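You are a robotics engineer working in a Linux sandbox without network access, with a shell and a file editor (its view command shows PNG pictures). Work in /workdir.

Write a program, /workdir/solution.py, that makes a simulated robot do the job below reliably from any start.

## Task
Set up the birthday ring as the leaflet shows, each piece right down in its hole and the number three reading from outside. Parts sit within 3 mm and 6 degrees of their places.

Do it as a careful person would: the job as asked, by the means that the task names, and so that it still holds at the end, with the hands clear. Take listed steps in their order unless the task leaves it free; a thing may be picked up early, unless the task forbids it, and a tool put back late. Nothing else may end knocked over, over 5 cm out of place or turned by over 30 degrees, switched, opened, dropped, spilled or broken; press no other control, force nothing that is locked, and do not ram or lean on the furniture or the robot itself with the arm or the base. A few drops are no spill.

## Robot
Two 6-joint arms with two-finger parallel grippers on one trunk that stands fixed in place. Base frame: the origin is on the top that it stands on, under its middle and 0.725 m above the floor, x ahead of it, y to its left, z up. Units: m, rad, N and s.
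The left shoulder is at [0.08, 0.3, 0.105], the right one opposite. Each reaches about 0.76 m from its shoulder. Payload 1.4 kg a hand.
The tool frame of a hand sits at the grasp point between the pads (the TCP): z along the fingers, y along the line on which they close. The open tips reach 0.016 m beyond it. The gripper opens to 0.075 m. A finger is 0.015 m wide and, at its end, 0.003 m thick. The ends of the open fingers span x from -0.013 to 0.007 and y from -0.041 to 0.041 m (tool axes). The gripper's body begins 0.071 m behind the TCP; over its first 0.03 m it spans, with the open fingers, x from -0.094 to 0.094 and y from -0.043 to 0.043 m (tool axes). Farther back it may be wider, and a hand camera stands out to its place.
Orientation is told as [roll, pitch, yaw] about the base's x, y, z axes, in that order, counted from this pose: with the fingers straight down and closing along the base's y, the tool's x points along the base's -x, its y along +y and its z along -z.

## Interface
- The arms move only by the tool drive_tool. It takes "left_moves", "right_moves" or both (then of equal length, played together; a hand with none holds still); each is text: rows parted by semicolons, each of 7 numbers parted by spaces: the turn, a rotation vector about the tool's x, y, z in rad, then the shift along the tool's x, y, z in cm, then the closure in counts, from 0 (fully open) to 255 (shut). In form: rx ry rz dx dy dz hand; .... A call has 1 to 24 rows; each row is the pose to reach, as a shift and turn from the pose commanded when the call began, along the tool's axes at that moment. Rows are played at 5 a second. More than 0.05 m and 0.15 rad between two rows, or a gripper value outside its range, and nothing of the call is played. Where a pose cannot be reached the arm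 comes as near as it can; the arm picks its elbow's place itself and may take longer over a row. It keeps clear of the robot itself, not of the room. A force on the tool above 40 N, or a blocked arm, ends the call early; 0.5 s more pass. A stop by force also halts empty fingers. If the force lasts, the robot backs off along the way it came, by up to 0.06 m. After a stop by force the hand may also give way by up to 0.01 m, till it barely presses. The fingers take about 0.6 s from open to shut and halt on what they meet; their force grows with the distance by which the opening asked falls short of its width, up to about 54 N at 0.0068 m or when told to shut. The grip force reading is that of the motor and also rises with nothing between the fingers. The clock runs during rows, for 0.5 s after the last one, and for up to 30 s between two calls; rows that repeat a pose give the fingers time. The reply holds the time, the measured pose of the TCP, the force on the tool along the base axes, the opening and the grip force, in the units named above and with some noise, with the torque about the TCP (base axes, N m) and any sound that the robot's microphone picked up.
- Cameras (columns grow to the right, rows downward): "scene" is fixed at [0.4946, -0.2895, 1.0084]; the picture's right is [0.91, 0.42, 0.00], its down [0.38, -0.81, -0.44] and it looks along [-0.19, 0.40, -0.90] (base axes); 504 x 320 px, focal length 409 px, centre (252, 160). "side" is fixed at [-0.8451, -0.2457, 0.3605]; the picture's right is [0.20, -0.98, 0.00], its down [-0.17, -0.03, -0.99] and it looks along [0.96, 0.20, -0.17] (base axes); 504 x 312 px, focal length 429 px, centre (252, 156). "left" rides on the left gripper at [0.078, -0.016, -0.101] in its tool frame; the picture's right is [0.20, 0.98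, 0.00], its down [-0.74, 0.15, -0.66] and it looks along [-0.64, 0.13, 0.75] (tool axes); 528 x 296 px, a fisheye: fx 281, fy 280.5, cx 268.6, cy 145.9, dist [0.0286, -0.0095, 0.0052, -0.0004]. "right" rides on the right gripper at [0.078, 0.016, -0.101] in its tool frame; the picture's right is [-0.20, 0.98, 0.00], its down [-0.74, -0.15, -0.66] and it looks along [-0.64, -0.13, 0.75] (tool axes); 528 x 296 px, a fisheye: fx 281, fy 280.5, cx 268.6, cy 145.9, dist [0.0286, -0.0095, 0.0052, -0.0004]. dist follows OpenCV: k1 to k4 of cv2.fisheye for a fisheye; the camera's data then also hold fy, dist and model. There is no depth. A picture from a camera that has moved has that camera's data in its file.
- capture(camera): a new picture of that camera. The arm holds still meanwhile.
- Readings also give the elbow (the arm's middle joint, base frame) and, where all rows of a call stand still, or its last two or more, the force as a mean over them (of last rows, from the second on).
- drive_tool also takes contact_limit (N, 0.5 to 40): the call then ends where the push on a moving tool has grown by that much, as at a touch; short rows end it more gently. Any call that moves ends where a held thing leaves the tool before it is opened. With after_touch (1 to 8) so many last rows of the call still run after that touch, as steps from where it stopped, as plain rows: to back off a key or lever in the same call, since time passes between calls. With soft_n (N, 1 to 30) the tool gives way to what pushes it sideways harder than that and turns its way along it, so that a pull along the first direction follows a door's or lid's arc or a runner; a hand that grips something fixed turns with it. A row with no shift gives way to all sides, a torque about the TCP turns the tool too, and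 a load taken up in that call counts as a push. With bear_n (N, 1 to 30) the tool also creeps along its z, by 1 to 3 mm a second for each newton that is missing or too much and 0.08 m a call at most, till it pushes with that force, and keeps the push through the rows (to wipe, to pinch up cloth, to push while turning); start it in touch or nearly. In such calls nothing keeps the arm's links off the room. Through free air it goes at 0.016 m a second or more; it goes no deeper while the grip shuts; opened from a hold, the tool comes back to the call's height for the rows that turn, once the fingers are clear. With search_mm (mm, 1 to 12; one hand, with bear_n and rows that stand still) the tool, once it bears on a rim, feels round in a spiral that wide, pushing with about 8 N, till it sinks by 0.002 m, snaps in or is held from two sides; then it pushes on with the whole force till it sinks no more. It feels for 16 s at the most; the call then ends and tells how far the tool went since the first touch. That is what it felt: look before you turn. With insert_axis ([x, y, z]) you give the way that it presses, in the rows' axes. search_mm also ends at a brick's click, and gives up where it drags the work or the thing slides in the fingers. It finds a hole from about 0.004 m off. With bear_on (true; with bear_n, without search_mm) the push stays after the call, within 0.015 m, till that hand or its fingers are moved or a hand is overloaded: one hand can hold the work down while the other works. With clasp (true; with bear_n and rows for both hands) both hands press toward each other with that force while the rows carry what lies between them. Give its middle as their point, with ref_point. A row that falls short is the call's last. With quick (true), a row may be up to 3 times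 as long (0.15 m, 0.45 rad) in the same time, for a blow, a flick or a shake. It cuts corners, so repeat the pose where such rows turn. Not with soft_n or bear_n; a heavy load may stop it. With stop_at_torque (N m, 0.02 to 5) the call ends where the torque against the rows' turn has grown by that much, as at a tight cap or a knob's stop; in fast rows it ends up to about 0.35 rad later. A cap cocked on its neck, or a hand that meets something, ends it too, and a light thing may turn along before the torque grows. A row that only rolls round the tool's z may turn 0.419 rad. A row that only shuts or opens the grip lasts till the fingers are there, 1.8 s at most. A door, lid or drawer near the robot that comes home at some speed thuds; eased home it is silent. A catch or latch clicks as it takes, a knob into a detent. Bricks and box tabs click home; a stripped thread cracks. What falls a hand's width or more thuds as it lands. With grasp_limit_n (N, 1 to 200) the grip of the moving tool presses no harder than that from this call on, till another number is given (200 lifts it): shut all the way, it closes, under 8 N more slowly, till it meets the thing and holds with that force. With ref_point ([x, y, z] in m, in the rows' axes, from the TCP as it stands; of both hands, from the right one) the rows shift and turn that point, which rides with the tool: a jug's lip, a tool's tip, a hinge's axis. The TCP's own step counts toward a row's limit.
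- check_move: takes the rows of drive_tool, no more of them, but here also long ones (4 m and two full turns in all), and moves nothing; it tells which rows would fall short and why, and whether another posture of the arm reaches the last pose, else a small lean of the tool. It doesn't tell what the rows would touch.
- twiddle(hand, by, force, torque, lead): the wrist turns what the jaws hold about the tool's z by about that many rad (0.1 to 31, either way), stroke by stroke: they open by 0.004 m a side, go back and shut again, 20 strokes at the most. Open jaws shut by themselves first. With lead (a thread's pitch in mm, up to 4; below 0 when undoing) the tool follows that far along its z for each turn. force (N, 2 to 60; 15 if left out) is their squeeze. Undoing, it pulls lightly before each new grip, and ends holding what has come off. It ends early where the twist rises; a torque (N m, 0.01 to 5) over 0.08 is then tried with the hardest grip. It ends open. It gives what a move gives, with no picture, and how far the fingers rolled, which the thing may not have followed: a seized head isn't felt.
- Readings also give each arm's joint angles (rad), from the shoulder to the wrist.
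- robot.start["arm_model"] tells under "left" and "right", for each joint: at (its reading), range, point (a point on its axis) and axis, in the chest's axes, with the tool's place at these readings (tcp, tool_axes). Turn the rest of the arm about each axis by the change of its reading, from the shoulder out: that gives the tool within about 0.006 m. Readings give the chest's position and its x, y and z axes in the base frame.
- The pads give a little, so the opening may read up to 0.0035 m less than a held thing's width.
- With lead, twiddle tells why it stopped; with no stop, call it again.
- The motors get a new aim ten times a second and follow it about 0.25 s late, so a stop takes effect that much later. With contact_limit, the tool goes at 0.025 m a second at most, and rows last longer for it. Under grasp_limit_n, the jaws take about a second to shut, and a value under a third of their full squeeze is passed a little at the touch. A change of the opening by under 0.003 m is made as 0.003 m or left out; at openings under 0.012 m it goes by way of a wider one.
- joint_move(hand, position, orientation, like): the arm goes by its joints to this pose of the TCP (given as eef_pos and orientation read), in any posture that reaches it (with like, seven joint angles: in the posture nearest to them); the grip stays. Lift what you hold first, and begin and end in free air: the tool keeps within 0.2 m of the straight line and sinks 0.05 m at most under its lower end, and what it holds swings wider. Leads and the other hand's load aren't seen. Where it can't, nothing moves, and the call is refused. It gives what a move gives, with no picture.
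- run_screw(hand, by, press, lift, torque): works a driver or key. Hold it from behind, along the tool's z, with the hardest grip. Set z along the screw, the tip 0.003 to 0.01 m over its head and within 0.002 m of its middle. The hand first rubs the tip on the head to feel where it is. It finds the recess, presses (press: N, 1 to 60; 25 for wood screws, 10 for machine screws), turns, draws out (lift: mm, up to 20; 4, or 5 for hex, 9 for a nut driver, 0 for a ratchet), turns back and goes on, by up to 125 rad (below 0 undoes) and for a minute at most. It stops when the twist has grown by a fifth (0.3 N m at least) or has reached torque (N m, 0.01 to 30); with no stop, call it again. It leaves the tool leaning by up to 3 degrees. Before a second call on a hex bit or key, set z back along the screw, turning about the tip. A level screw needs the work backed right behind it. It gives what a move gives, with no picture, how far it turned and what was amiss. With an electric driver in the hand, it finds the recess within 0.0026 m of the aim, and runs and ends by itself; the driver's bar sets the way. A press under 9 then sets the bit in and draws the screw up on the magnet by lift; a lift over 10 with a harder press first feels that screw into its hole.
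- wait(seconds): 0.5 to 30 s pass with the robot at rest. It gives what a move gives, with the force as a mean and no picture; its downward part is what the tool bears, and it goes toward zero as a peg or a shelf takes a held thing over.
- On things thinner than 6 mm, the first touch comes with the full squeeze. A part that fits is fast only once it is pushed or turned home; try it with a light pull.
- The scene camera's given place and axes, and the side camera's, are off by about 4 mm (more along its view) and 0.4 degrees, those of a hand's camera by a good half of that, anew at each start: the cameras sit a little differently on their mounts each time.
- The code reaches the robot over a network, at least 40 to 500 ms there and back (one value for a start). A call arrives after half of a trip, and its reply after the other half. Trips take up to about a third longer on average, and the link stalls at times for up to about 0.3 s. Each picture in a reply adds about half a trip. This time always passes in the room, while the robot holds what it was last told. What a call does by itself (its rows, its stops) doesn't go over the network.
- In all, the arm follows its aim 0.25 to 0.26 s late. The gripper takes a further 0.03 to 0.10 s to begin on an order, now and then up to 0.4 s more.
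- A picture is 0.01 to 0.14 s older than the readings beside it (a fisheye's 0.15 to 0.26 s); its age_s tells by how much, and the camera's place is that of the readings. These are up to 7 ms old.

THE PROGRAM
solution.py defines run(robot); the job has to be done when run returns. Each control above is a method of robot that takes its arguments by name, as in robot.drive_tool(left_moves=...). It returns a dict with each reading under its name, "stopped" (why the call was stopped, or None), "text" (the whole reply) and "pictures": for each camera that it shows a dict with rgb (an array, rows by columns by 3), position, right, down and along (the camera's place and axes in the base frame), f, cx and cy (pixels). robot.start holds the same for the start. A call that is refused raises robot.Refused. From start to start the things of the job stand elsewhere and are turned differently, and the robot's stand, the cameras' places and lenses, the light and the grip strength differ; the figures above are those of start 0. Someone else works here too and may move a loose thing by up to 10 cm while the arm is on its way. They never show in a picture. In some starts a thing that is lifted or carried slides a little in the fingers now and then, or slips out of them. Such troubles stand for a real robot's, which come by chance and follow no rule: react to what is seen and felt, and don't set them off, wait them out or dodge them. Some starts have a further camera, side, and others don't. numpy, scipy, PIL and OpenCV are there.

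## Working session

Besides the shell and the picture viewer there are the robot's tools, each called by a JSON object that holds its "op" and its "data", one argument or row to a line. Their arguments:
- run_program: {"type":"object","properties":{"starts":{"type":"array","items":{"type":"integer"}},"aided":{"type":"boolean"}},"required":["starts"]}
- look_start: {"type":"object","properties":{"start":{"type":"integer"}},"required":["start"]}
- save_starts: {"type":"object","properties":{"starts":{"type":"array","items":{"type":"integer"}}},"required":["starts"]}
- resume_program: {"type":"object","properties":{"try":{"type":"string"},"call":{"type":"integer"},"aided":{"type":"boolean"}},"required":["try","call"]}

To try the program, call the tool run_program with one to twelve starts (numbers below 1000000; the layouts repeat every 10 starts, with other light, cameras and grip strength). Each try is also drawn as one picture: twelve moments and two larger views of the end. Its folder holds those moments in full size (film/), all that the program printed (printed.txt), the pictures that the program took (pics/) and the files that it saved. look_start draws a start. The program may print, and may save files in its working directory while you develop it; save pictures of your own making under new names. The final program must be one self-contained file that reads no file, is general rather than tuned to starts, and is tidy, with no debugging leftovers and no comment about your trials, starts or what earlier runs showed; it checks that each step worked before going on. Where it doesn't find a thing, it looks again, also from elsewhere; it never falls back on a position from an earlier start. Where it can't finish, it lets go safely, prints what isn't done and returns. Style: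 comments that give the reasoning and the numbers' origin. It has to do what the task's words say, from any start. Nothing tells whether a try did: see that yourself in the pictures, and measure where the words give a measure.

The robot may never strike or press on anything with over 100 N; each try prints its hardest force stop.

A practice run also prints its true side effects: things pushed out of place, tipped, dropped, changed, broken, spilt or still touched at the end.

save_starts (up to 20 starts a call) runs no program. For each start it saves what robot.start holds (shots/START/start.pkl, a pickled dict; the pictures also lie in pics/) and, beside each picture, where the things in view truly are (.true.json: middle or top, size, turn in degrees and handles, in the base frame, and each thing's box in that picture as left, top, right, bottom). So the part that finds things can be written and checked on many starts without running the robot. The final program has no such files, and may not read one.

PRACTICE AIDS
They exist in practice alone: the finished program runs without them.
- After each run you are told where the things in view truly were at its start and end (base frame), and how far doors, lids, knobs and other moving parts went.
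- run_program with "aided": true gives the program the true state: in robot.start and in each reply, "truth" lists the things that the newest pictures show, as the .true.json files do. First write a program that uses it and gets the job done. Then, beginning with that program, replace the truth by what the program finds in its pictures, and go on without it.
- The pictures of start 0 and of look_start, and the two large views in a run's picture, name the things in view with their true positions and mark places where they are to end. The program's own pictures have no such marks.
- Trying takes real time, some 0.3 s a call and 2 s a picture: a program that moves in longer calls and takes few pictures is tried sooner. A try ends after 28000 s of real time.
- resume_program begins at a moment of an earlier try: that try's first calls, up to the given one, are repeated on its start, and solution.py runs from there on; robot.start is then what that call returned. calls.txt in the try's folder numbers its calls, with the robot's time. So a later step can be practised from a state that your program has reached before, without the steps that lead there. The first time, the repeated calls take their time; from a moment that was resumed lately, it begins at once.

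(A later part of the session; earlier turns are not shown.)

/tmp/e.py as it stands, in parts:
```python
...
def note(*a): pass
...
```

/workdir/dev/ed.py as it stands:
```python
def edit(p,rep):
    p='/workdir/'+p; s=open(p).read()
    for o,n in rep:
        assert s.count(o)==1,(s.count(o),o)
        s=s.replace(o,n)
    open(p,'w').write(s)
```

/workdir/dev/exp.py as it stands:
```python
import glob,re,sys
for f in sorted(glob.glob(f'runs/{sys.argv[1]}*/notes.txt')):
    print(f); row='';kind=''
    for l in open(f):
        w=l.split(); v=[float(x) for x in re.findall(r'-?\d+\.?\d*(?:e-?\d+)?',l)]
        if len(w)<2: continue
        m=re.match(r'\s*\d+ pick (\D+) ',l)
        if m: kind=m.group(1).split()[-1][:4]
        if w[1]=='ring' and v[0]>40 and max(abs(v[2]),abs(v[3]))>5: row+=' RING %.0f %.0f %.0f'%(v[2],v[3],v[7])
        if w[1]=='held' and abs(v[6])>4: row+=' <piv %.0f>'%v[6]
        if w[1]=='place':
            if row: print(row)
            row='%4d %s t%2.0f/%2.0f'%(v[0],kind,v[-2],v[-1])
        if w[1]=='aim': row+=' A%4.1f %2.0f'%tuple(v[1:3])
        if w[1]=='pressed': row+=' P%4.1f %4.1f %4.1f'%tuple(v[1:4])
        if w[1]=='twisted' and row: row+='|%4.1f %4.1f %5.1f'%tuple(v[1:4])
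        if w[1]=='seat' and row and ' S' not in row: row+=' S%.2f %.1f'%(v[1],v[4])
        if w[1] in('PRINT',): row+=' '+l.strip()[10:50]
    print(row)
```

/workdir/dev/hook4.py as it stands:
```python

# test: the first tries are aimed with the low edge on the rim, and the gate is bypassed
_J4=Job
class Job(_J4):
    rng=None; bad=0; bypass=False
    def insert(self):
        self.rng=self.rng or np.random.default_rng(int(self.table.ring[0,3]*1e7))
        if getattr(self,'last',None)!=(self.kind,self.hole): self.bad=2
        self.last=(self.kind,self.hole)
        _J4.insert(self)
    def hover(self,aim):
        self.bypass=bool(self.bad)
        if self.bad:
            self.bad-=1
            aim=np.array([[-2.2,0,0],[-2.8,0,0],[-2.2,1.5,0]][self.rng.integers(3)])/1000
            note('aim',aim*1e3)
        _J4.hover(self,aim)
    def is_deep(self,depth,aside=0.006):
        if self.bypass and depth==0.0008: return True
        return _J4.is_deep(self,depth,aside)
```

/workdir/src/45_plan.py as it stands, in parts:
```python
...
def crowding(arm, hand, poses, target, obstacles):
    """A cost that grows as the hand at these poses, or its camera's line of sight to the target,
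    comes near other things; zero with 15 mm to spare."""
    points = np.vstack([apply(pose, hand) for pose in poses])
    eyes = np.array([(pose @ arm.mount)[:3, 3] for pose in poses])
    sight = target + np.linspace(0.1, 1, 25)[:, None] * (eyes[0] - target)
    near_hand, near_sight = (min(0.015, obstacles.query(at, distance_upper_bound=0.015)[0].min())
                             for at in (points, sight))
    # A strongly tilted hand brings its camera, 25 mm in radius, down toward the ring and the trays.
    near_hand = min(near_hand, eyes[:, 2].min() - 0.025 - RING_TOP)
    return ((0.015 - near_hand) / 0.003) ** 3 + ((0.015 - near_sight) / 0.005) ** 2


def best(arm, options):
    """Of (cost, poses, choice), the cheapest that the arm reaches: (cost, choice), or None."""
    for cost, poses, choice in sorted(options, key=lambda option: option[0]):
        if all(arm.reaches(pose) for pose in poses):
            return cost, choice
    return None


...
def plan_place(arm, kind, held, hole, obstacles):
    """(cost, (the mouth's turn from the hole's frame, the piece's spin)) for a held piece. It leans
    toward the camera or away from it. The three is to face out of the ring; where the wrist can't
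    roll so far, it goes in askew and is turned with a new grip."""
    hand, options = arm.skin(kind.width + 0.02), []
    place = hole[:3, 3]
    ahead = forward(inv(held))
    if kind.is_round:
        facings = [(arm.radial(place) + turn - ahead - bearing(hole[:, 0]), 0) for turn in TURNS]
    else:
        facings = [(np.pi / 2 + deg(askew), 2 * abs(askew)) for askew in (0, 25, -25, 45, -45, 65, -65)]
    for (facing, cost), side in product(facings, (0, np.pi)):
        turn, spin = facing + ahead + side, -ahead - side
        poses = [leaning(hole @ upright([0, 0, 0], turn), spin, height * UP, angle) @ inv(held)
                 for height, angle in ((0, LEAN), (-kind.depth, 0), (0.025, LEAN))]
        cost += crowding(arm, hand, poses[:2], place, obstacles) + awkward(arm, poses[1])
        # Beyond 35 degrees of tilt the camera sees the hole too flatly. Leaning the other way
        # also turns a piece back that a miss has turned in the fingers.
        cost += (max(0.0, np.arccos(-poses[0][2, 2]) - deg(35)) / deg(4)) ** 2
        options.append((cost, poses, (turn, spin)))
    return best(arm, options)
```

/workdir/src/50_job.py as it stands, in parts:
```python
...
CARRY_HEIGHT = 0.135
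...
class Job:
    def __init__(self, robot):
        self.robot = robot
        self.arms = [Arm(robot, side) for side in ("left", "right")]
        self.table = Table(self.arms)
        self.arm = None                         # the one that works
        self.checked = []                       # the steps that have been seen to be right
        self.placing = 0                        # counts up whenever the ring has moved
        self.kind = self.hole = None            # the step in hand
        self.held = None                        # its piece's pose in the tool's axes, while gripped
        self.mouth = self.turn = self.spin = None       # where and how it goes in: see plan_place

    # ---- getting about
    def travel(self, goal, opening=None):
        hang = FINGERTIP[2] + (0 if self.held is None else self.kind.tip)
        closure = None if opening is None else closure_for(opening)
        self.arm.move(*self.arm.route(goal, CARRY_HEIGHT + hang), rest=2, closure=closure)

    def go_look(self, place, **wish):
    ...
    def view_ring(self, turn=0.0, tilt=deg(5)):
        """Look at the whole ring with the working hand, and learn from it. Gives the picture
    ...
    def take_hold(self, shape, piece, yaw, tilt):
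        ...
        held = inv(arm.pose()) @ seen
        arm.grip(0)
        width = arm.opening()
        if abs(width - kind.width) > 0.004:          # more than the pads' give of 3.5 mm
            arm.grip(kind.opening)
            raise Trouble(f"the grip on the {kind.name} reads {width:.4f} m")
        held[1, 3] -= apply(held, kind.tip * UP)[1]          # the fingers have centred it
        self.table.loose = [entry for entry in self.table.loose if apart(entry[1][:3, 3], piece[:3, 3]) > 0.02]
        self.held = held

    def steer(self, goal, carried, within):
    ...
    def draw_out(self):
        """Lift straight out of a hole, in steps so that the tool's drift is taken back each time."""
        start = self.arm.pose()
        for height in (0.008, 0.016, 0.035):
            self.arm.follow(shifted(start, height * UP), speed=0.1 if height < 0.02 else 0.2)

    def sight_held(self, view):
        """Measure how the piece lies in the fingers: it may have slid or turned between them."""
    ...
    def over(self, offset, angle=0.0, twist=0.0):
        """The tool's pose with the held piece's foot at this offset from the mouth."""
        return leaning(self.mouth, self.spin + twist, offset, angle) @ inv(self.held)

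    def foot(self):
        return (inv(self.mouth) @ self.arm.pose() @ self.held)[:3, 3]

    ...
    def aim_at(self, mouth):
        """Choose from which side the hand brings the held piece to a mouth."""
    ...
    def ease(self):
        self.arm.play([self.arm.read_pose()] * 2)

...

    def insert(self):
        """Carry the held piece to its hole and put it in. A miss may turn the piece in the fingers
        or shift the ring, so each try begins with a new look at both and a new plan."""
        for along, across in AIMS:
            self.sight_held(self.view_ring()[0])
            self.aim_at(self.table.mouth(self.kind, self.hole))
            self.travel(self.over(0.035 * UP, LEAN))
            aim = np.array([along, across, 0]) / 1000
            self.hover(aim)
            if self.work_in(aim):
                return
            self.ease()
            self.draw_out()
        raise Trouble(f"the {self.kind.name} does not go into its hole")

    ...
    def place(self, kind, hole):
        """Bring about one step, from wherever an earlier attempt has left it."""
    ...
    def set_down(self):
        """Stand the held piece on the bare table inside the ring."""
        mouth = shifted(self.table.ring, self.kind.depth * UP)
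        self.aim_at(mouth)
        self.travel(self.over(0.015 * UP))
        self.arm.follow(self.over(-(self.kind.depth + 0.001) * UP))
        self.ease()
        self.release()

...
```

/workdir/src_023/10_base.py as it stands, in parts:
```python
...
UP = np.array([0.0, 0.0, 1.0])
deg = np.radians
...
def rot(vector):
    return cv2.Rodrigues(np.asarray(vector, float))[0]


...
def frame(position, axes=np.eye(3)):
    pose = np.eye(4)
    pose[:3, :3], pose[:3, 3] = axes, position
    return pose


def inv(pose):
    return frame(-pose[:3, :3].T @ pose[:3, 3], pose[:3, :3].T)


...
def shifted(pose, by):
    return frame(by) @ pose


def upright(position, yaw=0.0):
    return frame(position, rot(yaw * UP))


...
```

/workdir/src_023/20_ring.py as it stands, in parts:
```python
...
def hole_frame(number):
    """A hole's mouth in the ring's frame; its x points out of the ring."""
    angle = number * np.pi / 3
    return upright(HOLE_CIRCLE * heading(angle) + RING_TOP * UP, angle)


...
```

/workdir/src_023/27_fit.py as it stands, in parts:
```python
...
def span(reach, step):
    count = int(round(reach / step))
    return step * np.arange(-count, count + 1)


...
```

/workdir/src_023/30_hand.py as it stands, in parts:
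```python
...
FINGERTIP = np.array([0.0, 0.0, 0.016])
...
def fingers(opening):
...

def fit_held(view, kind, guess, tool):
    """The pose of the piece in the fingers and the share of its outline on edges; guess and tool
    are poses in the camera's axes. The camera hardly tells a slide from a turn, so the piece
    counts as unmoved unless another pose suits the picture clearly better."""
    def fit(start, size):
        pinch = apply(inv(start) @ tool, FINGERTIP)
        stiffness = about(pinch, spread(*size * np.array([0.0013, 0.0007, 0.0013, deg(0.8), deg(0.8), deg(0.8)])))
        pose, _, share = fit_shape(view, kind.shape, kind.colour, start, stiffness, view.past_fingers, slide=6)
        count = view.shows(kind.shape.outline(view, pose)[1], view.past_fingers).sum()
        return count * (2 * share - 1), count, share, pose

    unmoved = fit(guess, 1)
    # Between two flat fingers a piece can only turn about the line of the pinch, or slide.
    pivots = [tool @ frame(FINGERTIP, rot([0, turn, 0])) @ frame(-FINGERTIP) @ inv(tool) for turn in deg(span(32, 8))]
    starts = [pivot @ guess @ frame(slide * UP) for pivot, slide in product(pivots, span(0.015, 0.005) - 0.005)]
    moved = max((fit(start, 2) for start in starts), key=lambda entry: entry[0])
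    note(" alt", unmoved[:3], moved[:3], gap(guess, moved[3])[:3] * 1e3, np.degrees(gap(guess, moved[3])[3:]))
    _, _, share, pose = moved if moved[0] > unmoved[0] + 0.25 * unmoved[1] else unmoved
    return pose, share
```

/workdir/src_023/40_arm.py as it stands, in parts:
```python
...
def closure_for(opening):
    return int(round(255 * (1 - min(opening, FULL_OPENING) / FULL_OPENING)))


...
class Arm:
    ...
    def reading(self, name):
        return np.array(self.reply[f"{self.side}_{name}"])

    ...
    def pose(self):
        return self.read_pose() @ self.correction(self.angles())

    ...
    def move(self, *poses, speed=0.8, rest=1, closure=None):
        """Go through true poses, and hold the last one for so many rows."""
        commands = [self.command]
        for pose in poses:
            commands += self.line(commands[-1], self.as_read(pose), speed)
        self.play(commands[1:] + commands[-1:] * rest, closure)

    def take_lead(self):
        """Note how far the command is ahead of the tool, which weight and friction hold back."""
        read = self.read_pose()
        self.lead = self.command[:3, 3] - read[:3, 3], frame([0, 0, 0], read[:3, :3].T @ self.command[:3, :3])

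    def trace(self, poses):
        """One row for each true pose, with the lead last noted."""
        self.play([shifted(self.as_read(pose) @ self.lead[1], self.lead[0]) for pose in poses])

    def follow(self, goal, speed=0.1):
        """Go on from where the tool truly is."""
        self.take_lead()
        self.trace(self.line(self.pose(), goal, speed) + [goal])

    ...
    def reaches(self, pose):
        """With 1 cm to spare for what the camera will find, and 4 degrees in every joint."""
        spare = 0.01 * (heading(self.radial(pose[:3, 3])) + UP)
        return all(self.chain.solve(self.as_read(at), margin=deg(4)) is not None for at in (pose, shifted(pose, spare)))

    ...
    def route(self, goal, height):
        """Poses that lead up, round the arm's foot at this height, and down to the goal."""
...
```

View /workdir/runs/025_start67/film.png

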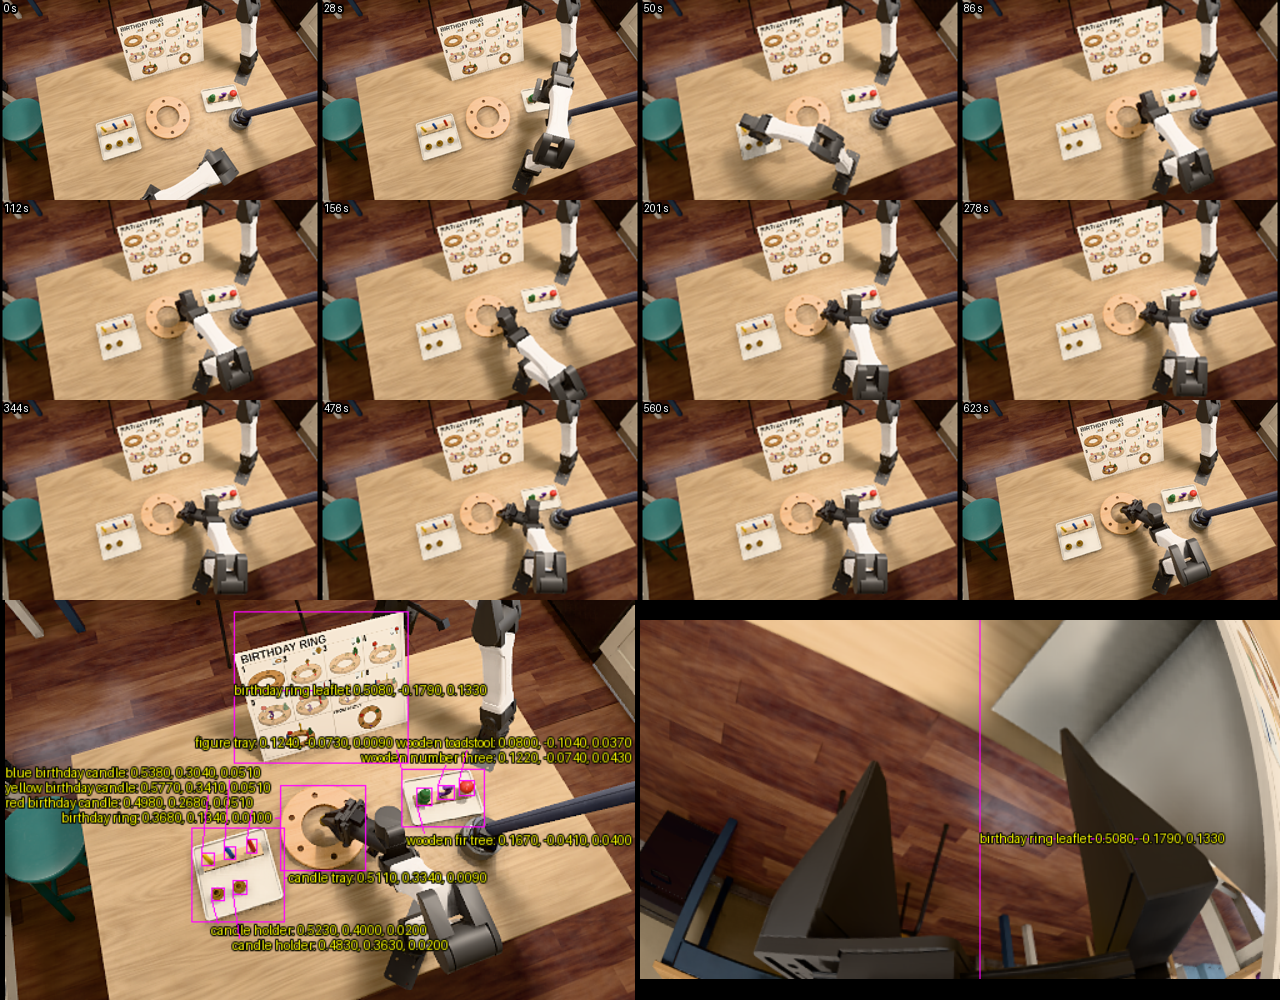

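```bash
cd /workdir && cat src/20_ring.py | head -20; cat runs/020*/notes.txt runs/024*/notes.txt | awk '$2=="plan"{print "pick",$3} $2=="place"{print "place",$4}' | sort -k2 -g | tail -12; python3 - <<'E'
import sys; sys.path.insert(0,'dev')
from ed import edit
edit('src/30_hand.py',[('''def fit_held(view, kind, guess, tool):''','''def pivot(angle):
    """A turn about the line of the pinch (tool axes): between two flat fingers there is no other."""
    return frame(FINGERTIP, rot([0, angle, 0])) @ frame(-FINGERTIP)


def tilt_of(held):
    """The tilt of the hand when the piece in it is upright. A pivot adds its angle to this."""
    return np.arctan2(-held[0, 2], -held[2, 2])


def fit_held(view, kind, guess, tool):'''),
('''    # Between two flat fingers a piece can only turn about the line of the pinch, or slide.
    pivots = [tool @ frame(FINGERTIP, rot([0, turn, 0])) @ frame(-FINGERTIP) @ inv(tool) for turn in deg(span(32, 8))]
    starts = [pivot @ guess @ frame(slide * UP) for pivot, slide in product(pivots, span(0.015, 0.005) - 0.005)]
''','''    starts = [tool @ pivot(turn) @ inv(tool) @ guess @ frame(slide * UP)
              for turn, slide in product(deg(span(32, 8)), span(0.015, 0.005) - 0.005)]
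''')])
edit('src/45_plan.py',[('''    comes near other things; zero with 15 mm to spare."""''','''    comes near other things; zero with 15 mm to spare, infinite with none."""'''),
('''    return ((0.015 - near_hand) / 0.003) ** 3 + ((0.015 - near_sight) / 0.005) ** 2''',
'''    return ((0.015 - near_hand) / 0.003) ** 3 + ((0.015 - near_sight) / 0.005) ** 2 if near_hand > 0 else np.inf'''),
('''        if all(arm.reaches(pose) for pose in poses):''','''        if cost < np.inf and all(arm.reaches(pose) for pose in poses):'''),
('''        # Beyond 35 degrees of tilt the camera sees the hole too flatly. Leaning the other way
        # also turns a piece back that a miss has turned in the fingers.
''','''        # Beyond 35 degrees of tilt the camera sees the hole too flatly.
''')])
edit('src/50_job.py',[('''        self.held = None                        # its piece's pose in the tool's axes, while gripped
''','''        self.held = None                        # its piece's pose in the tool's axes, while gripped
        self.tilt = None                        # the hand's, when it took that piece
'''),
('''        self.held = held
''','''        self.held, self.tilt = held, tilt
'''),
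('''        hang = FINGERTIP[2] + (0 if self.held is None else self.kind.tip)
        closure = None if opening is None else closure_for(opening)
        self.arm.move(*self.arm.route(goal, CARRY_HEIGHT + hang), rest=2, closure=closure)
''','''        """Go over everything to a pose. A stop takes 0.25 s to act, so the way down is slow."""
        hang = FINGERTIP[2] + (0 if self.held is None else self.kind.tip)
        *above, halfway, goal = self.arm.route(goal, CARRY_HEIGHT + hang)
        self.arm.move(*above, rest=0, closure=None if opening is None else closure_for(opening))
        self.arm.move(halfway, goal, speed=0.35, rest=2)
'''),
('''    def insert(self):''','''    def bring_over(self, place):
        """Bring the held piece upright to just above a level place. If it has turned far in the
        fingers it has to lean, for at over 40 degrees of tilt the camera would come down too."""
        self.held = pivot(min(0.0, deg(40) - tilt_of(self.held))) @ self.held
        self.aim_at(place)
        self.travel(self.over(0.025 * UP))
        self.arm.follow(self.over(0.004 * UP))

    def straighten(self):
        """Undo a turn in the fingers: press the foot on the ring between two holes with about 10 N,
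        which keeps the piece upright, and turn the hand back about the pinch."""
        self.bring_over(self.table.ring @ hole_frame(self.hole + 0.5))
        self.arm.take_lead()
        self.arm.trace([self.over(height * UP) for height in (0.001, -0.002, -0.005, -0.005)])
        note(" planted", self.foot() * 1e3, self.arm.reading("ft_force"))
        turn, pressing = self.tilt - tilt_of(self.held), self.over(-0.005 * UP)
        self.arm.trace([pressing @ pivot(-share * turn) for share in np.linspace(0, 1, 12)])
        self.held = pivot(turn) @ self.held
        note(" straightened", np.degrees(turn), self.foot() * 1e3, self.arm.reading("ft_force"))
        self.ease()
        self.draw_out()

    def insert(self):'''),
('''            self.sight_held(self.view_ring()[0])
            self.aim_at(''','''            self.sight_held(self.view_ring()[0])
            # A push on the rim drives the hand forward, so misses add up to an ever greater tilt.
            if tilt_of(self.held) > self.tilt + deg(12):
                self.straighten()
                self.sight_held(self.view_ring()[0])
            self.aim_at('''),
('''        mouth = shifted(self.table.ring, self.kind.depth * UP)
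        self.aim_at(mouth)
        self.travel(self.over(0.015 * UP))
        self.arm.follow(self.over(-(self.kind.depth + 0.001) * UP))
''','''        self.bring_over(shifted(self.table.ring, self.kind.depth * UP))
        self.arm.follow(self.over(-(self.kind.depth + 0.001) * UP))
''')])
s=open('dev/exp.py').read()
s=s.replace("        if w[1]=='aim':","        if w[1]=='planted': row+=' PLANT %.1f %.1f %.1f F%.0f'%(*v[1:4],v[6])\n        if w[1]=='straightened': row+=' by %.0f: %.1f %.1f %.1f F%.0f'%(*v[1:5],v[7])\n        if w[1]=='aim':")
open('dev/exp.py','w').write(s)
E
sh dev/build.sh dev/hook4.py
```

```text
# ---------------------------------------------------------------- the ring
# Measured from close pictures (m). The ring's frame lies on the table under its middle,
# with hole 0 on its x axis and the numbers running anticlockwise.

RING_OUTER, RING_INNER, RING_TOP, RING_BEVEL = 0.112, 0.058, 0.019, 0.003
HOLE_CIRCLE, HOLE_RADIUS = 0.085, 0.0085


def hole_frame(number):
    """A hole's mouth in the ring's frame; its x points out of the ring."""
    angle = number * np.pi / 3
    return upright(HOLE_CIRCLE * heading(angle) + RING_TOP * UP, angle)


def circle(count):
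    angle = np.arange(count) * 2 * np.pi / count
    return np.c_[np.cos(angle), np.sin(angle), np.zeros(count)]

pick 7.7
pick 7.9
place 53.7838
place 53.8062
place 53.8472
place 53.8638
place 53.877
pick 55.0
pick 55.0
pick 55.1
pick 55.2
pick 55.2
```

{"op": "run_program", "data": {
  "starts": [67,134,62,64]
}}

```text
start 67: the program ran to its end; ended at 942 s after 555 calls; force stops 0; side effects: none; picture: runs/026_start67/film.png
truly, at the start (base frame, m): birthday ring middle [0.332, 0.14, 0.01], turned -140.0 degrees; candle holder middle [0.523, 0.4, 0.02], turned -47.0 degrees; red birthday candle middle [0.498, 0.268, 0.051], turned -47.0 degrees; candle holder middle [0.483, 0.363, 0.02], turned -47.0 degrees; yellow birthday candle middle [0.577, 0.341, 0.051], turned -47.0 degrees; candle holder middle [0.444, 0.326, 0.02], turned -47.0 degrees; blue birthday candle middle [0.538, 0.304, 0.051], turned -47.0 degrees; wooden number three middle [0.122, -0.074, 0.043], turned -144.0 degrees; wooden fir tree middle [0.167, -0.041, 0.04], turned -144.0 degrees; wooden toadstool middle [0.08, -0.104, 0.037], turned -144.0 degrees; birthday ring leaflet middle [0.508, -0.179, 0.133], turned -137.0 degrees; candle tray middle [0.511, 0.334, 0.009], turned -137.0 degrees; figure tray middle [0.124, -0.073, 0.009], turned -144.0 degrees
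truly, at the end (base frame, m): birthday ring middle [0.333, 0.138, 0.01], turned -140.0 degrees; candle holder middle [0.362, 0.218, 0.02], turned -77.0 degrees; red birthday candle middle [0.25, 0.123, 0.056], turned -127.0 degrees; candle holder middle [0.388, 0.073, 0.02], turned -83.0 degrees; yellow birthday candle middle [0.389, 0.073, 0.056], turned -95.0 degrees; candle holder middle [0.25, 0.123, 0.02], turned -44.0 degrees; blue birthday candle middle [0.362, 0.218, 0.056], turned -66.0 degrees; wooden number three middle [0.277, 0.202, 0.043], turned -141.0 degrees; wooden fir tree middle [0.305, 0.058, 0.04], turned -53.0 degrees; wooden toadstool middle [0.417, 0.153, 0.037], turned -70.0 degrees; birthday ring leaflet middle [0.508, -0.179, 0.133], turned -137.0 degrees; candle tray middle [0.516, 0.334, 0.009], turned -136.0 degrees; figure tray middle [0.124, -0.075, 0.009], turned -144.0 degrees
   42 Trouble: the candle holder is no longer where it was
  942 The birthday ring is set up.

start 134: the program ran to its end; ended at 787 s after 462 calls; force stops 0; side effects: none; picture: runs/026_start134/film.png
truly, at the start (base frame, m): birthday ring middle [0.276, -0.212, 0.01], turned -90.0 degrees; candle holder middle [0.23, 0.15, 0.02], turned 1.0 degrees; red birthday candle middle [0.313, 0.044, 0.051], turned 1.0 degrees; candle holder middle [0.232, 0.096, 0.02], turned 1.0 degrees; yellow birthday candle middle [0.31, 0.152, 0.051], turned 1.0 degrees; candle holder middle [0.233, 0.042, 0.02], turned 1.0 degrees; blue birthday candle middle [0.311, 0.098, 0.051], turned 1.0 degrees; wooden number three middle [0.289, -0.443, 0.043], turned -87.0 degrees; wooden fir tree middle [0.286, -0.387, 0.04], turned -87.0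 degrees; wooden toadstool middle [0.292, -0.495, 0.037], turned -87.0 degrees; figure tray middle [0.289, -0.441, 0.009], turned -87.0 degrees; birthday ring leaflet middle [0.607, -0.171, 0.133], turned -91.0 degrees; candle tray middle [0.272, 0.097, 0.009], turned -89.0 degrees
truly, at the end (base frame, m): birthday ring middle [0.272, -0.205, 0.01], turned -96.0 degrees; candle holder middle [0.238, -0.127, 0.02], turned -38.0 degrees; red birthday candle middle [0.313, 0.044, 0.051], turned 1.0 degrees; candle holder middle [0.356, -0.215, 0.02], turned -64.0 degrees; yellow birthday candle middle [0.31, 0.152, 0.051], turned 1.0 degrees; candle holder middle [0.221, -0.274, 0.02], turned -86.0 degrees; blue birthday candle middle [0.311, 0.098, 0.051], turned 1.0 degrees; wooden number three middle [0.291, -0.444, 0.043], turned -87.0 degrees; wooden fir tree middle [0.305, -0.283, 0.04], turned -10.0 degrees; wooden toadstool middle [0.264, -0.231, 0.015], turned -33.0 degrees; figure tray middle [0.291, -0.442, 0.009], turned -87.0 degrees; candle tray middle [0.272, 0.097, 0.009], turned -89.0 degrees; birthday ring leaflet middle [0.607, -0.171, 0.133], turned -91.0 degrees
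  606 Trouble: the toadstool is not in the fingers as it should be
  642 Trouble: the toadstool is not in the fingers as it should be
  648 Trouble: the toadstool is not in the fingers as it should be
  678 Trouble: the toadstool is not in the fingers as it should be
  718 Trouble: the toadstool is not in the fingers as it should be
  763 Trouble: the toadstool is not in the fingers as it should be
  763 Giving up: 6 attempts have failed
  786 Not done (hole 0 is the front one): toadstool in hole 4, number three in hole 0, red candle in hole 1, yellow candle in hole 3, blue candle in hole 5

start 62: the program ran to its end; ended at 1098 s after 658 calls; force stops 0; side effects: none; picture: runs/026_start62/film.png
truly, at the start (base frame, m): birthday ring middle [0.257, 0.083, 0.01], turned -135.0 degrees; candle holder middle [0.461, 0.359, 0.02], turned -31.0 degrees; red birthday candle middle [0.474, 0.225, 0.051], turned -31.0 degrees; candle holder middle [0.433, 0.313, 0.02], turned -31.0 degrees; yellow birthday candle middle [0.529, 0.318, 0.051], turned -31.0 degrees; candle holder middle [0.405, 0.266, 0.02], turned -31.0 degrees; blue birthday candle middle [0.502, 0.272, 0.051], turned -31.0 degrees; wooden number three middle [0.108, -0.087, 0.043], turned -134.0 degrees; wooden fir tree middle [0.147, -0.047, 0.04], turned -134.0 degrees; wooden toadstool middle [0.071, -0.125, 0.037], turned -134.0 degrees; candle tray middle [0.467, 0.292, 0.009], turned -121.0 degrees; figure tray middle [0.109, -0.086, 0.009], turned -134.0 degrees; birthday ring leaflet middle [0.57, -0.084, 0.133], turned -130.0 degrees
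truly, at the end (base frame, m): birthday ring middle [0.258, 0.08, 0.01], turned -133.0 degrees; candle holder middle [0.278, 0.163, 0.02], turned -53.0 degrees; red birthday candle middle [0.176, 0.057, 0.056], turned -141.0 degrees; candle holder middle [0.32, 0.022, 0.02], turned -98.0 degrees; yellow birthday candle middle [0.32, 0.022, 0.056], turned -85.0 degrees; candle holder middle [0.176, 0.056, 0.02], turned -108.0 degrees; blue birthday candle middle [0.278, 0.163, 0.056], turned -53.0 degrees; wooden number three middle [0.195, 0.137, 0.043], turned -133.0 degrees; wooden fir tree middle [0.238, -0.002, 0.04], turned -70.0 degrees; wooden toadstool middle [0.339, 0.104, 0.037], turned -67.0 degrees; figure tray middle [0.11, -0.088, 0.009], turned -134.0 degrees; candle tray middle [0.474, 0.292, 0.009], turned -120.0 degrees; birthday ring leaflet middle [0.57, -0.084, 0.133], turned -130.0 degrees
 1098 The birthday ring is set up.

start 64: the program ran to its end; ended at 991 s after 589 calls; force stops 0; side effects: none; picture: runs/026_start64/film.png
truly, at the start (base frame, m): birthday ring middle [0.276, -0.212, 0.01], turned -90.0 degrees; candle holder middle [0.23, 0.15, 0.02], turned 1.0 degrees; red birthday candle middle [0.313, 0.044, 0.051], turned 1.0 degrees; candle holder middle [0.232, 0.096, 0.02], turned 1.0 degrees; yellow birthday candle middle [0.31, 0.152, 0.051], turned 1.0 degrees; candle holder middle [0.233, 0.042, 0.02], turned 1.0 degrees; blue birthday candle middle [0.311, 0.098, 0.051], turned 1.0 degrees; wooden number three middle [0.289, -0.443, 0.043], turned -87.0 degrees; wooden fir tree middle [0.286, -0.387, 0.04], turned -87.0 degrees; wooden toadstool middle [0.292, -0.495, 0.037], turned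 -87.0 degrees; figure tray middle [0.289, -0.441, 0.009], turned -87.0 degrees; birthday ring leaflet middle [0.607, -0.171, 0.133], turned -91.0 degrees; candle tray middle [0.272, 0.097, 0.009], turned -89.0 degrees
truly, at the end (base frame, m): birthday ring middle [0.277, -0.213, 0.01], turned -89.0 degrees; candle holder middle [0.233, -0.14, 0.02], turned -27.0 degrees; red birthday candle middle [0.235, -0.287, 0.056], turned -97.0 degrees; candle holder middle [0.362, -0.212, 0.02], turned -56.0 degrees; yellow birthday candle middle [0.362, -0.211, 0.056], turned -56.0 degrees; candle holder middle [0.235, -0.287, 0.02], turned -81.0 degrees; blue birthday candle middle [0.233, -0.14, 0.056], turned -7.0 degrees; wooden number three middle [0.192, -0.215, 0.043], turned -90.0 degrees; wooden fir tree middle [0.32, -0.286, 0.04], turned -4.0 degrees; wooden toadstool middle [0.318, -0.138, 0.037], turned -15.0 degrees; figure tray middle [0.292, -0.443, 0.009], turned -87.0 degrees; candle tray middle [0.272, 0.1, 0.009], turned -88.0 degrees; birthday ring leaflet middle [0.607, -0.171, 0.133], turned -91.0 degrees
truly, parts that move: brown carton left bottom flap turns from 90 (shut) to 0 (open) degrees: 0 at the start, 0 to 0 on the way, 0 at the end; brown carton front bottom flap turns from 90 (shut) to 0 (open) degrees: 0 at the start, 0 to 0 on the way, 0 at the end; brown carton back wall turns from 90 (shut) to 0 (open) degrees: 178 at the start, 178 to 178 on the way, 178 at the end; brown carton back bottom flap turns from 90 (shut) to 0 (open) degrees: 0 at the start, 0 to 0 on the way, 0 at the end
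  991 The birthday ring is set up.
```

```bash
cd /workdir && python3 dev/exp.py 026 | cut -c1-190 | grep -v "cand t"; grep -v " pic \| ring \| mouth" runs/026_start134/notes.txt | sed -n '/pick toad/,$p' | sed 's/np.float64//g; s/np.int64//g; s/\(\.[0-9][0-9]\)[0-9]*/\1/g' | cut -c1-150 | head -70
```

```text
runs/026_start134/notes.txt
  62 hold t14/ 1 A-2.2  0 P-1.6  0.5 -3.1|-2.3  0.6  -4.9|-3.3 -0.2  -9.5|-2.5 -0.1 -16.5 S0.60 0.8
 122 hold t14/27 A-2.2  2 P-0.6  2.6  0.5| 0.1  2.0   0.8| 0.2  0.4   0.6| 1.8  2.2  -2.7|-1.6  2.5   0.1 <piv 9>
 165 hold t22/ 9 A-2.2  2 P-1.6  0.5 -2.6|-1.3  0.0  -5.6|-2.7 -0.0 -12.0|-2.3  1.4 -15.2 S0.59 0.3
 226 hold t14/27 A-2.2  2 P 0.3  2.0  0.2| 1.4  1.8   0.1| 1.5  1.0   0.5| 2.1  2.4  -3.8|-0.8  2.6  -0.8 <piv 12>
 266 hold t25/12 A-2.8  0 P-2.1 -0.6  0.3|-1.3 -1.4  -0.5|-0.8  1.1  -5.2|-2.2  0.3 -12.0|-1.9  0.5 -15.6 S0.60 0.6 <piv -5>
 331 tree t 9/22 A-2.2  0 P 1.4 -0.4  1.1| 3.0 -0.9  -1.0|-0.2 -0.3  -0.9|-0.7 -1.2  -8.4|-2.7 -0.2 -12.4 S1.00 4.7
 398 toad t14/27 A-2.8  0 P 0.1 -0.9  1.0| 4.5 -1.9   1.0| 4.4 -0.0   1.5|11.3 -1.4  -4.6|12.3 -1.4  -0.2 <piv 20>
 438 toad t33/20 PLANT -6.1 -0.7 0.7 F13 by -18: -10.0 0.0 -3.5 F-2 <piv 29>
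 462 toad t44/31 A-2.2  2 P-6.2  2.2  0.2|-13.6  1.8  -1.8|-7.3 -0.1  -3.6|-14.6  1.2  -2.8|-13.9  1.4  -0.1 <piv 30>
 503 toad t40/27 PLANT 0.6 -0.2 -4.5 F7 by -25: -6.0 0.0 -5.5 F-2 <piv 27>
 527 toad t42/29 <piv 34> P-4.1 -1.1  2.4|-10.3  1.1   1.2|-6.5 -3.3   2.4 <piv 10>
 573 toad t40/27 PLANT -0.1 0.2 -5.0 F1 by -25: -6.7 0.5 -4.0 F-2 <piv 17>
 597 toad t32/19 Trouble: the toadstool is not in the fin
 617 toad t32/19 PLANT -0.2 -0.5 -4.7 F2 by -17: -6.1 -0.4 -4.3 F-2 Trouble: the toadstool is not in the fin Trouble: the toadstool is not in the fin <piv 17>
 654 toad t32/19 PLANT 0.2 -0.0 -4.7 F2 by -17: -5.8 0.3 -4.6 F-2 Trouble: the toadstool is not in the fin <piv 17>
 684 toad t32/19 PLANT -0.6 0.3 -4.0 F2 by -17: -6.8 0.2 -3.9 F-3 <piv 17>
 708 toad t32/19 Trouble: the toadstool is not in the fin
 729 toad t32/19 PLANT 0.2 0.1 -5.0 F2 by -17: -4.4 0.1 -4.8 F-2 <piv 17>
 753 toad t32/19 Trouble: the toadstool is not in the fin Giving up: 6 attempts have failed
 769 toad t32/19 Not done (hole 0 is the front one): toad
runs/026_start62/notes.txt
  63 hold t15/28 A-2.2  2 P-0.1  1.1 -0.1| 1.6  0.8  -0.1| 0.8  0.5   0.0| 5.3  0.5  -3.8| 3.0 -0.4  -0.6 <piv 22>
 106 hold t37/24 PLANT -7.6 0.3 1.0 F12 by -22: -20.7 -1.1 1.0 F10 <piv 24>
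 128 hold t39/26 A-2.8  0 P-1.2 -0.6 -0.2|-2.2  1.7  -4.6|-3.2  1.2 -10.9|-4.0  1.2 -15.7 S0.91 0.4
 193 hold t14/27 A-2.2  2 P-1.4  1.2  1.1| 0.7  2.8   0.4| 0.8  0.9   1.0| 1.8  3.0  -1.2|-1.0  2.9   1.2 <piv 5>
 233 hold t20/33 A-2.8  0 P-3.0 -0.4  0.8|-2.1 -0.2   1.0|-1.3  0.3   1.1| 0.1  0.4  -0.6|-2.0  0.1   2.6 <piv 5>
 275 hold t25/12 P 0.8 -1.0 -1.1|-1.1  0.8  -2.9|-0.7 -0.5  -3.1|-1.4  1.5  -8.6|-1.2  1.6 -16.0 S0.68 -0.6
 342 hold t15/ 2 A-2.2  0 P-0.6 -0.1 -0.2|-0.7 -0.1  -3.9|-1.7  0.2 -10.1|-1.3 -0.1 -15.5 S0.62 0.7
 407 tree t13/26 A-2.8  0 P 1.7 -0.2  1.6| 3.0  1.6   1.2| 3.4 -0.3   2.2| 4.8  0.7  -6.4| 4.5  0.5  -9.4 S0.95 5.2
 476 toad t12/26 A-2.2  0 P-3.2  0.3 -0.1|-2.2  0.9  -0.1|-0.8  0.4  -0.2|10.3  3.0  -3.7| 7.8  1.7   0.4 <piv 16>
 517 toad t29/16 PLANT 0.5 -0.9 -1.5 F12 by -14: -12.8 -2.7 -1.4 F1 <piv 15>
 540 toad t30/17 A-2.2  2 P-1.4  0.6  0.3|-2.5 -1.9  -0.2|-1.3  0.7  -1.6|-2.6 -1.4  -9.2|-1.9 -0.1 -15.2 S0.84 0.8
 613 thre t14/ 1 A-2.2  0 P-1.2  0.3 -2.4|-2.7  0.6  -3.7|-2.6  0.5  -9.7|-2.6  1.1 -14.8 S1.00 0.1
runs/026_start64/notes.txt
  62 hold t14/ 1 A-2.8  0 P-2.7  0.7  0.8|-2.4  1.0   0.5| 3.4 -1.1  -1.5| 1.3  0.3  -7.8| 3.3  1.6 -13.2 S0.64 5.5
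 133 hold t14/27 A-2.2  2 P 0.6  0.8  0.1| 2.2  0.6  -0.3| 2.5  0.3   0.7| 3.5  0.4  -3.1| 3.1  0.9   0.2 <piv 14>
 175 hold t27/14 A-2.2  0 P-1.3  0.3 -3.1|-1.1 -0.2  -5.2|-1.8 -0.0 -12.0|-2.6 -0.2 -14.9 S0.70 0.1
 241 hold t13/26 A-2.2  2 P 1.8  1.8  0.4| 2.9  1.1   0.4| 1.7  0.0   0.3| 2.4  1.3  -2.9|-0.1  2.7   0.3 <piv 15>
 283 hold t28/15 PLANT 2.7 1.5 -2.2 F27 by -13: -8.0 0.7 -1.7 F16 <piv 13>
 307 hold t28/15 A-2.2  2 P-1.2  0.9  0.7|-0.7  0.8  -3.7|-1.9  1.1 -10.2|-0.9  0.6 -15.9 S0.61 0.4
 372 tree t13/26 A-2.2  0 P 2.6 -0.4  1.7| 4.2 -0.3   1.7| 5.5  0.6   1.7| 3.2 -0.2  -7.1| 1.3  0.3 -11.5 S1.00 4.9
 443 toad t14/26 A-2.2  0 P-1.3  0.6  1.0| 0.9  0.1   1.1| 1.6 -1.1   1.8| 8.5 -1.2  -3.3| 9.7 -1.3   0.8 <piv 12>
 488 toad t25/12 A-2.2  0 P-1.2 -0.2 -2.5|-1.6  0.2  -5.3|-3.3 -0.5 -11.0|-3.0  1.4 -15.4 S0.87 -0.1
 554 thre t14/ 1 A-2.8  0 P-2.0  1.9  0.0|-1.3  0.5  -3.9|-1.2  0.3 -11.1|-1.1  1.9 -15.9 S0.96 0.1|-0.3 -1.4 -16.1
runs/026_start67/notes.txt
 rouble: the candle holder is no longer w
  78 hold t35/22 A-2.2  2 P-1.2  0.9 -0.2|-1.1  1.1  -5.5|-2.7  0.7 -10.2|-2.6  0.5 -15.7 S0.70 -0.0
 142 hold t15/28 A-2.2  2 P 0.9  2.7  0.1| 3.6  2.7  -0.4| 3.3  0.9   0.1| 4.5  2.7  -2.3| 3.6  1.1   0.3 <piv 17>
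 181 hold t32/19 PLANT -2.8 -0.7 0.2 F14 by -17: -16.1 -1.4 0.3 F5 <piv 17>
 204 hold t32/19 A-2.2  0 P-1.5 -0.1 -0.3|-1.3 -0.6  -3.9|-2.3 -0.5  -9.6|-2.1  0.3 -15.5 S0.71 0.2
 270 hold t14/ 1 A-2.2  0 P 0.2  0.1 -3.1| 0.1 -0.3  -4.3|-0.7  0.5 -12.1|-0.4  0.6 -15.4 S0.77 0.3
 337 tree t13/26 A-2.2  2 P 0.6  1.3  1.4| 5.2  1.6   1.3| 5.3  0.0   1.7| 5.9  1.0  -6.7| 4.4 -1.1  -9.7 S0.98 6.9
 408 toad t13/26 A-2.8  0 P-1.9 -1.1  0.7|-0.1 -0.8   0.8| 0.3  0.3   1.0|10.6 -0.3  -6.6|11.2 -1.2  -4.1 <piv 13>
 452 toad t26/14 A-2.2  2 P-2.2  1.0 -3.0|-2.7  1.1  -5.1|-4.1  0.8 -11.0|-4.0  1.3 -15.5 S0.81 -0.2
 519 thre t15/ 2 A-2.8  0 P-2.7  0.2  0.5|-2.6 -0.3  -3.8|-2.6  0.7  -8.5|-2.1  0.6 -14.9 S0.96 -0.3
  379 pick toadstool 0.87 [ 296.  -501.6    5.5] [  5.4  -2.4 -43.4] [0.5 0.4 0.6]
  383 pick toadstool 0.90 [ 296.6 -499.7    5.6] [ -8.1  -1.6 -21.8] [-0.1 -0.3  0.2]
  386 pick toadstool 0.92 [ 296.2 -501.2    5.5] [ 0.5  1.4 -1.1] [-0.1  0.3 -0.2]
  398  alt ((90.0), (142), (0.81)) ((87.61), (142), (0.80)) [ 0.8 -0.1  0.1] [ 0.4 -0.7 -0. ]
  398 held 0.82 [ 0.7 -0.1  0.1] [ 0.4 -0.6 -0. ] 34.4
  398 place plan 0.0 [ 0.  -0.2 13.7 26.6]
  404 aim [-2.8  0.   0. ]
  407  alt ((68.51), (140), (0.74)) ((73.51), (142), (0.75)) [0.5 0.6 0.1] [ 0.7 -0.7  0.1]
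  407 held 0.74 [0.5 0.6 0.1] [ 0.7 -0.6  0. ] 34.4
  413 steer 2 [ 0.6 -0.1  0.3]
  414  pressed [ 0.1 -0.9  1. ]
  417  twisted [ 4.5 -1.9  1. ] [ 0.1  0.6 11.7]
  420  twisted [ 4.4 -0.   1.5] [ 1.1 -2.2  5.4]
  424  twisted [11.3 -1.4 -4.6] [-2.2 -0.9 10.1]
  428  twisted [12.3 -1.4 -0.2] [2.8 2.3 4.3]
  438  alt ((-2.97), (144), (0.48)) ((61.00), (177), (0.67)) [-17.2   0.8   3.9] [ 1.1 20.4  0.8]
  438 held 0.67 [-17.2   0.8   3.9] [ 1.1 20.4  0.8] 34.4
  438 place plan 0.0 [   0.  -179.6   33.4   20.4]
  448  planted [-6.1 -0.7  0.7] [-2.3 -2.4 12.8]
  452  straightened -18.36 [-10.    0.   -3.5] [-2.8 -2.7 -1.7]
  462  alt ((-15.89), (151), (0.44)) ((91.46), (196), (0.73)) [-18.2   0.5   6.6] [ 1.  28.9 -0. ]
  462 held 0.73 [-18.2   0.5   6.6] [ 1.  28.9 -0. ] 34.4
  462 place plan 0.0 [   0.  -179.5   43.9   30.9]
  469 aim [-2.2  1.5  0. ]
  471  alt ((116.0), (196), (0.79)) ((116.40), (196), (0.79)) [-1.  -0.2  0.3] [-0.4 -0.2  0.3]
  471 held 0.8 [-1.  -0.2  0.3] [-0.4 -0.2  0. ] 34.4
  477 steer 2 [-0.2 -0.1 -0.1]
  479  pressed [-6.2  2.2  0.2]
  482  twisted [-13.6   1.8  -1.8] [-2.6 -1.7  5.6]
  485  twisted [-7.3 -0.1 -3.6] [4.6 2.  2.1]
  488  twisted [-14.6   1.2  -2.8] [2.8 2.5 5.5]
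  492  twisted [-13.9   1.4  -0.1] [3.2 3.  1.7]
  503  alt ((37.81), (201), (0.59)) ((131.35), (205), (0.82)) [-19.6   0.9   5.4] [ 1.5 29.7 -0.9]
  503 held 0.82 [-19.6   0.9   5.4] [ 1.5 29.7 -0.9] 34.0
  503 place plan 0.0 [  -0.  -179.9   40.    27. ]
  514  planted [ 0.6 -0.2 -4.5] [-1.2  0.2  6.7]
  517  straightened -25.0 [-6.   0.  -5.5] [-3.7 -3.8 -1.7]
  527  alt ((-50.65), (146), (0.32)) ((1.97), (192), (0.50)) [-20.2  -0.2  11.2] [-1.2 26.6 -0.3]
  527 held 0.51 [-20.2  -0.2  11.2] [-1.2 26.6 -0.3] 34.0
  527 place plan 0.0 [   0.  -179.7   41.6   28.6]
  537  alt ((22.22), (200), (0.55)) ((100.50), (204), (0.74)) [-19.7   0.6   7.5] [ 0.9 34.4 -1.3]
  537 held 0.75 [-19.7   0.6   7.5] [ 0.9 34.4 -1.3] 34.0
  555 steer 2 [ 0.  -0.3  0. ]
  556  pressed [-4.1 -1.1  2.4]
  559  twisted [-10.3   1.1   1.2] [-3.7 -1.4  8.3]
  562  twisted [-6.5 -3.3  2.4] [2.  3.9 3.9]
  573  alt ((2.00), (207), (0.50)) ((91.54), (201), (0.72)) [-10.4   0.6  -0.7] [ 0.5 10.5 -0.9]
  573 held 0.73 [-10.4   0.6  -0.7] [ 0.5 10.5 -0.9] 34.0
  573 place plan 0.0 [  0.  178.8  40.   27.1]
  583  planted [-0.1  0.2 -5. ] [0.8 3.  1.4]
  586  straightened -25.0 [-6.7  0.5 -4. ] [-3.4 -3.8 -2. ]
  597  alt ((-73.0), (171), (0.28)) ((11.99), (176), (0.53)) [-11.1  -1.8  11.7] [-3.1 17.1  0. ]
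  597 held 0.53 [-11.1  -1.8  11.7] [-3.1 17.1  0. ] 34.0
  597 place plan 0.0 [  0.  179.   32.2  19.2]
  606  alt ((-11.06), (178), (0.46)) ((-1.98), (195), (0.49)) [-11.6  -0.4   1.7] [-1.7  8.6  0. ]
  606 held 0.47 [ 0.1 -1.  -0.1] [-1.9  1.2 -0.1] 34.0
  606 PRINT Trouble: the toadstool is not in the fingers as it should be
  617  alt ((14.00), (176), (0.53)) ((14.07), (195), (0.53)) [-11.4   0.    1.8] [-1.   8.4  0.1]
  617 held 0.54 [-0.  -0.1  0. ] [-0.2  0.2  0. ] 34.0
  617 place plan 0.0 [  0.  179.   32.3  19.3]
  628  planted [-0.2 -0.5 -4.7] [-0.5 -2.   1.7]
  631  straightened -17.31 [-6.1 -0.4 -4.3] [-4.6 -3.3 -2.2]
  642  alt ((-23.84), (149), (0.42)) ((11.99), (176), (0.53)) [-10.5  -0.2   4. ] [-0.1 17.   0.4]
  642 held 0.42 [ 0.4 -1.2  3. ] [-1.5  0.5  0.1] 34.0
  642 PRINT Trouble: the toadstool is not in the fingers as it should be
  648  alt ((-29.00), (149), (0.40)) ((3.99), (176), (0.51)) [-10.6  -0.2   4. ] [-0.1 17.   0.3]
  648 held 0.4 [-0.2 -1.1  3.5] [-1.5  0.3  0.1] 34.0
  648 PRINT Trouble: the toadstool is not in the fingers as it should be
  654  alt ((-21.99), (150), (0.42)) ((17.09), (176), (0.54)) [-10.6  -0.3   4. ] [-0.3 17.2  0.5]
  654 held 0.55 [-10.6  -0.3   4. ] [-0.3 17.2  0.5] 34.0
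```

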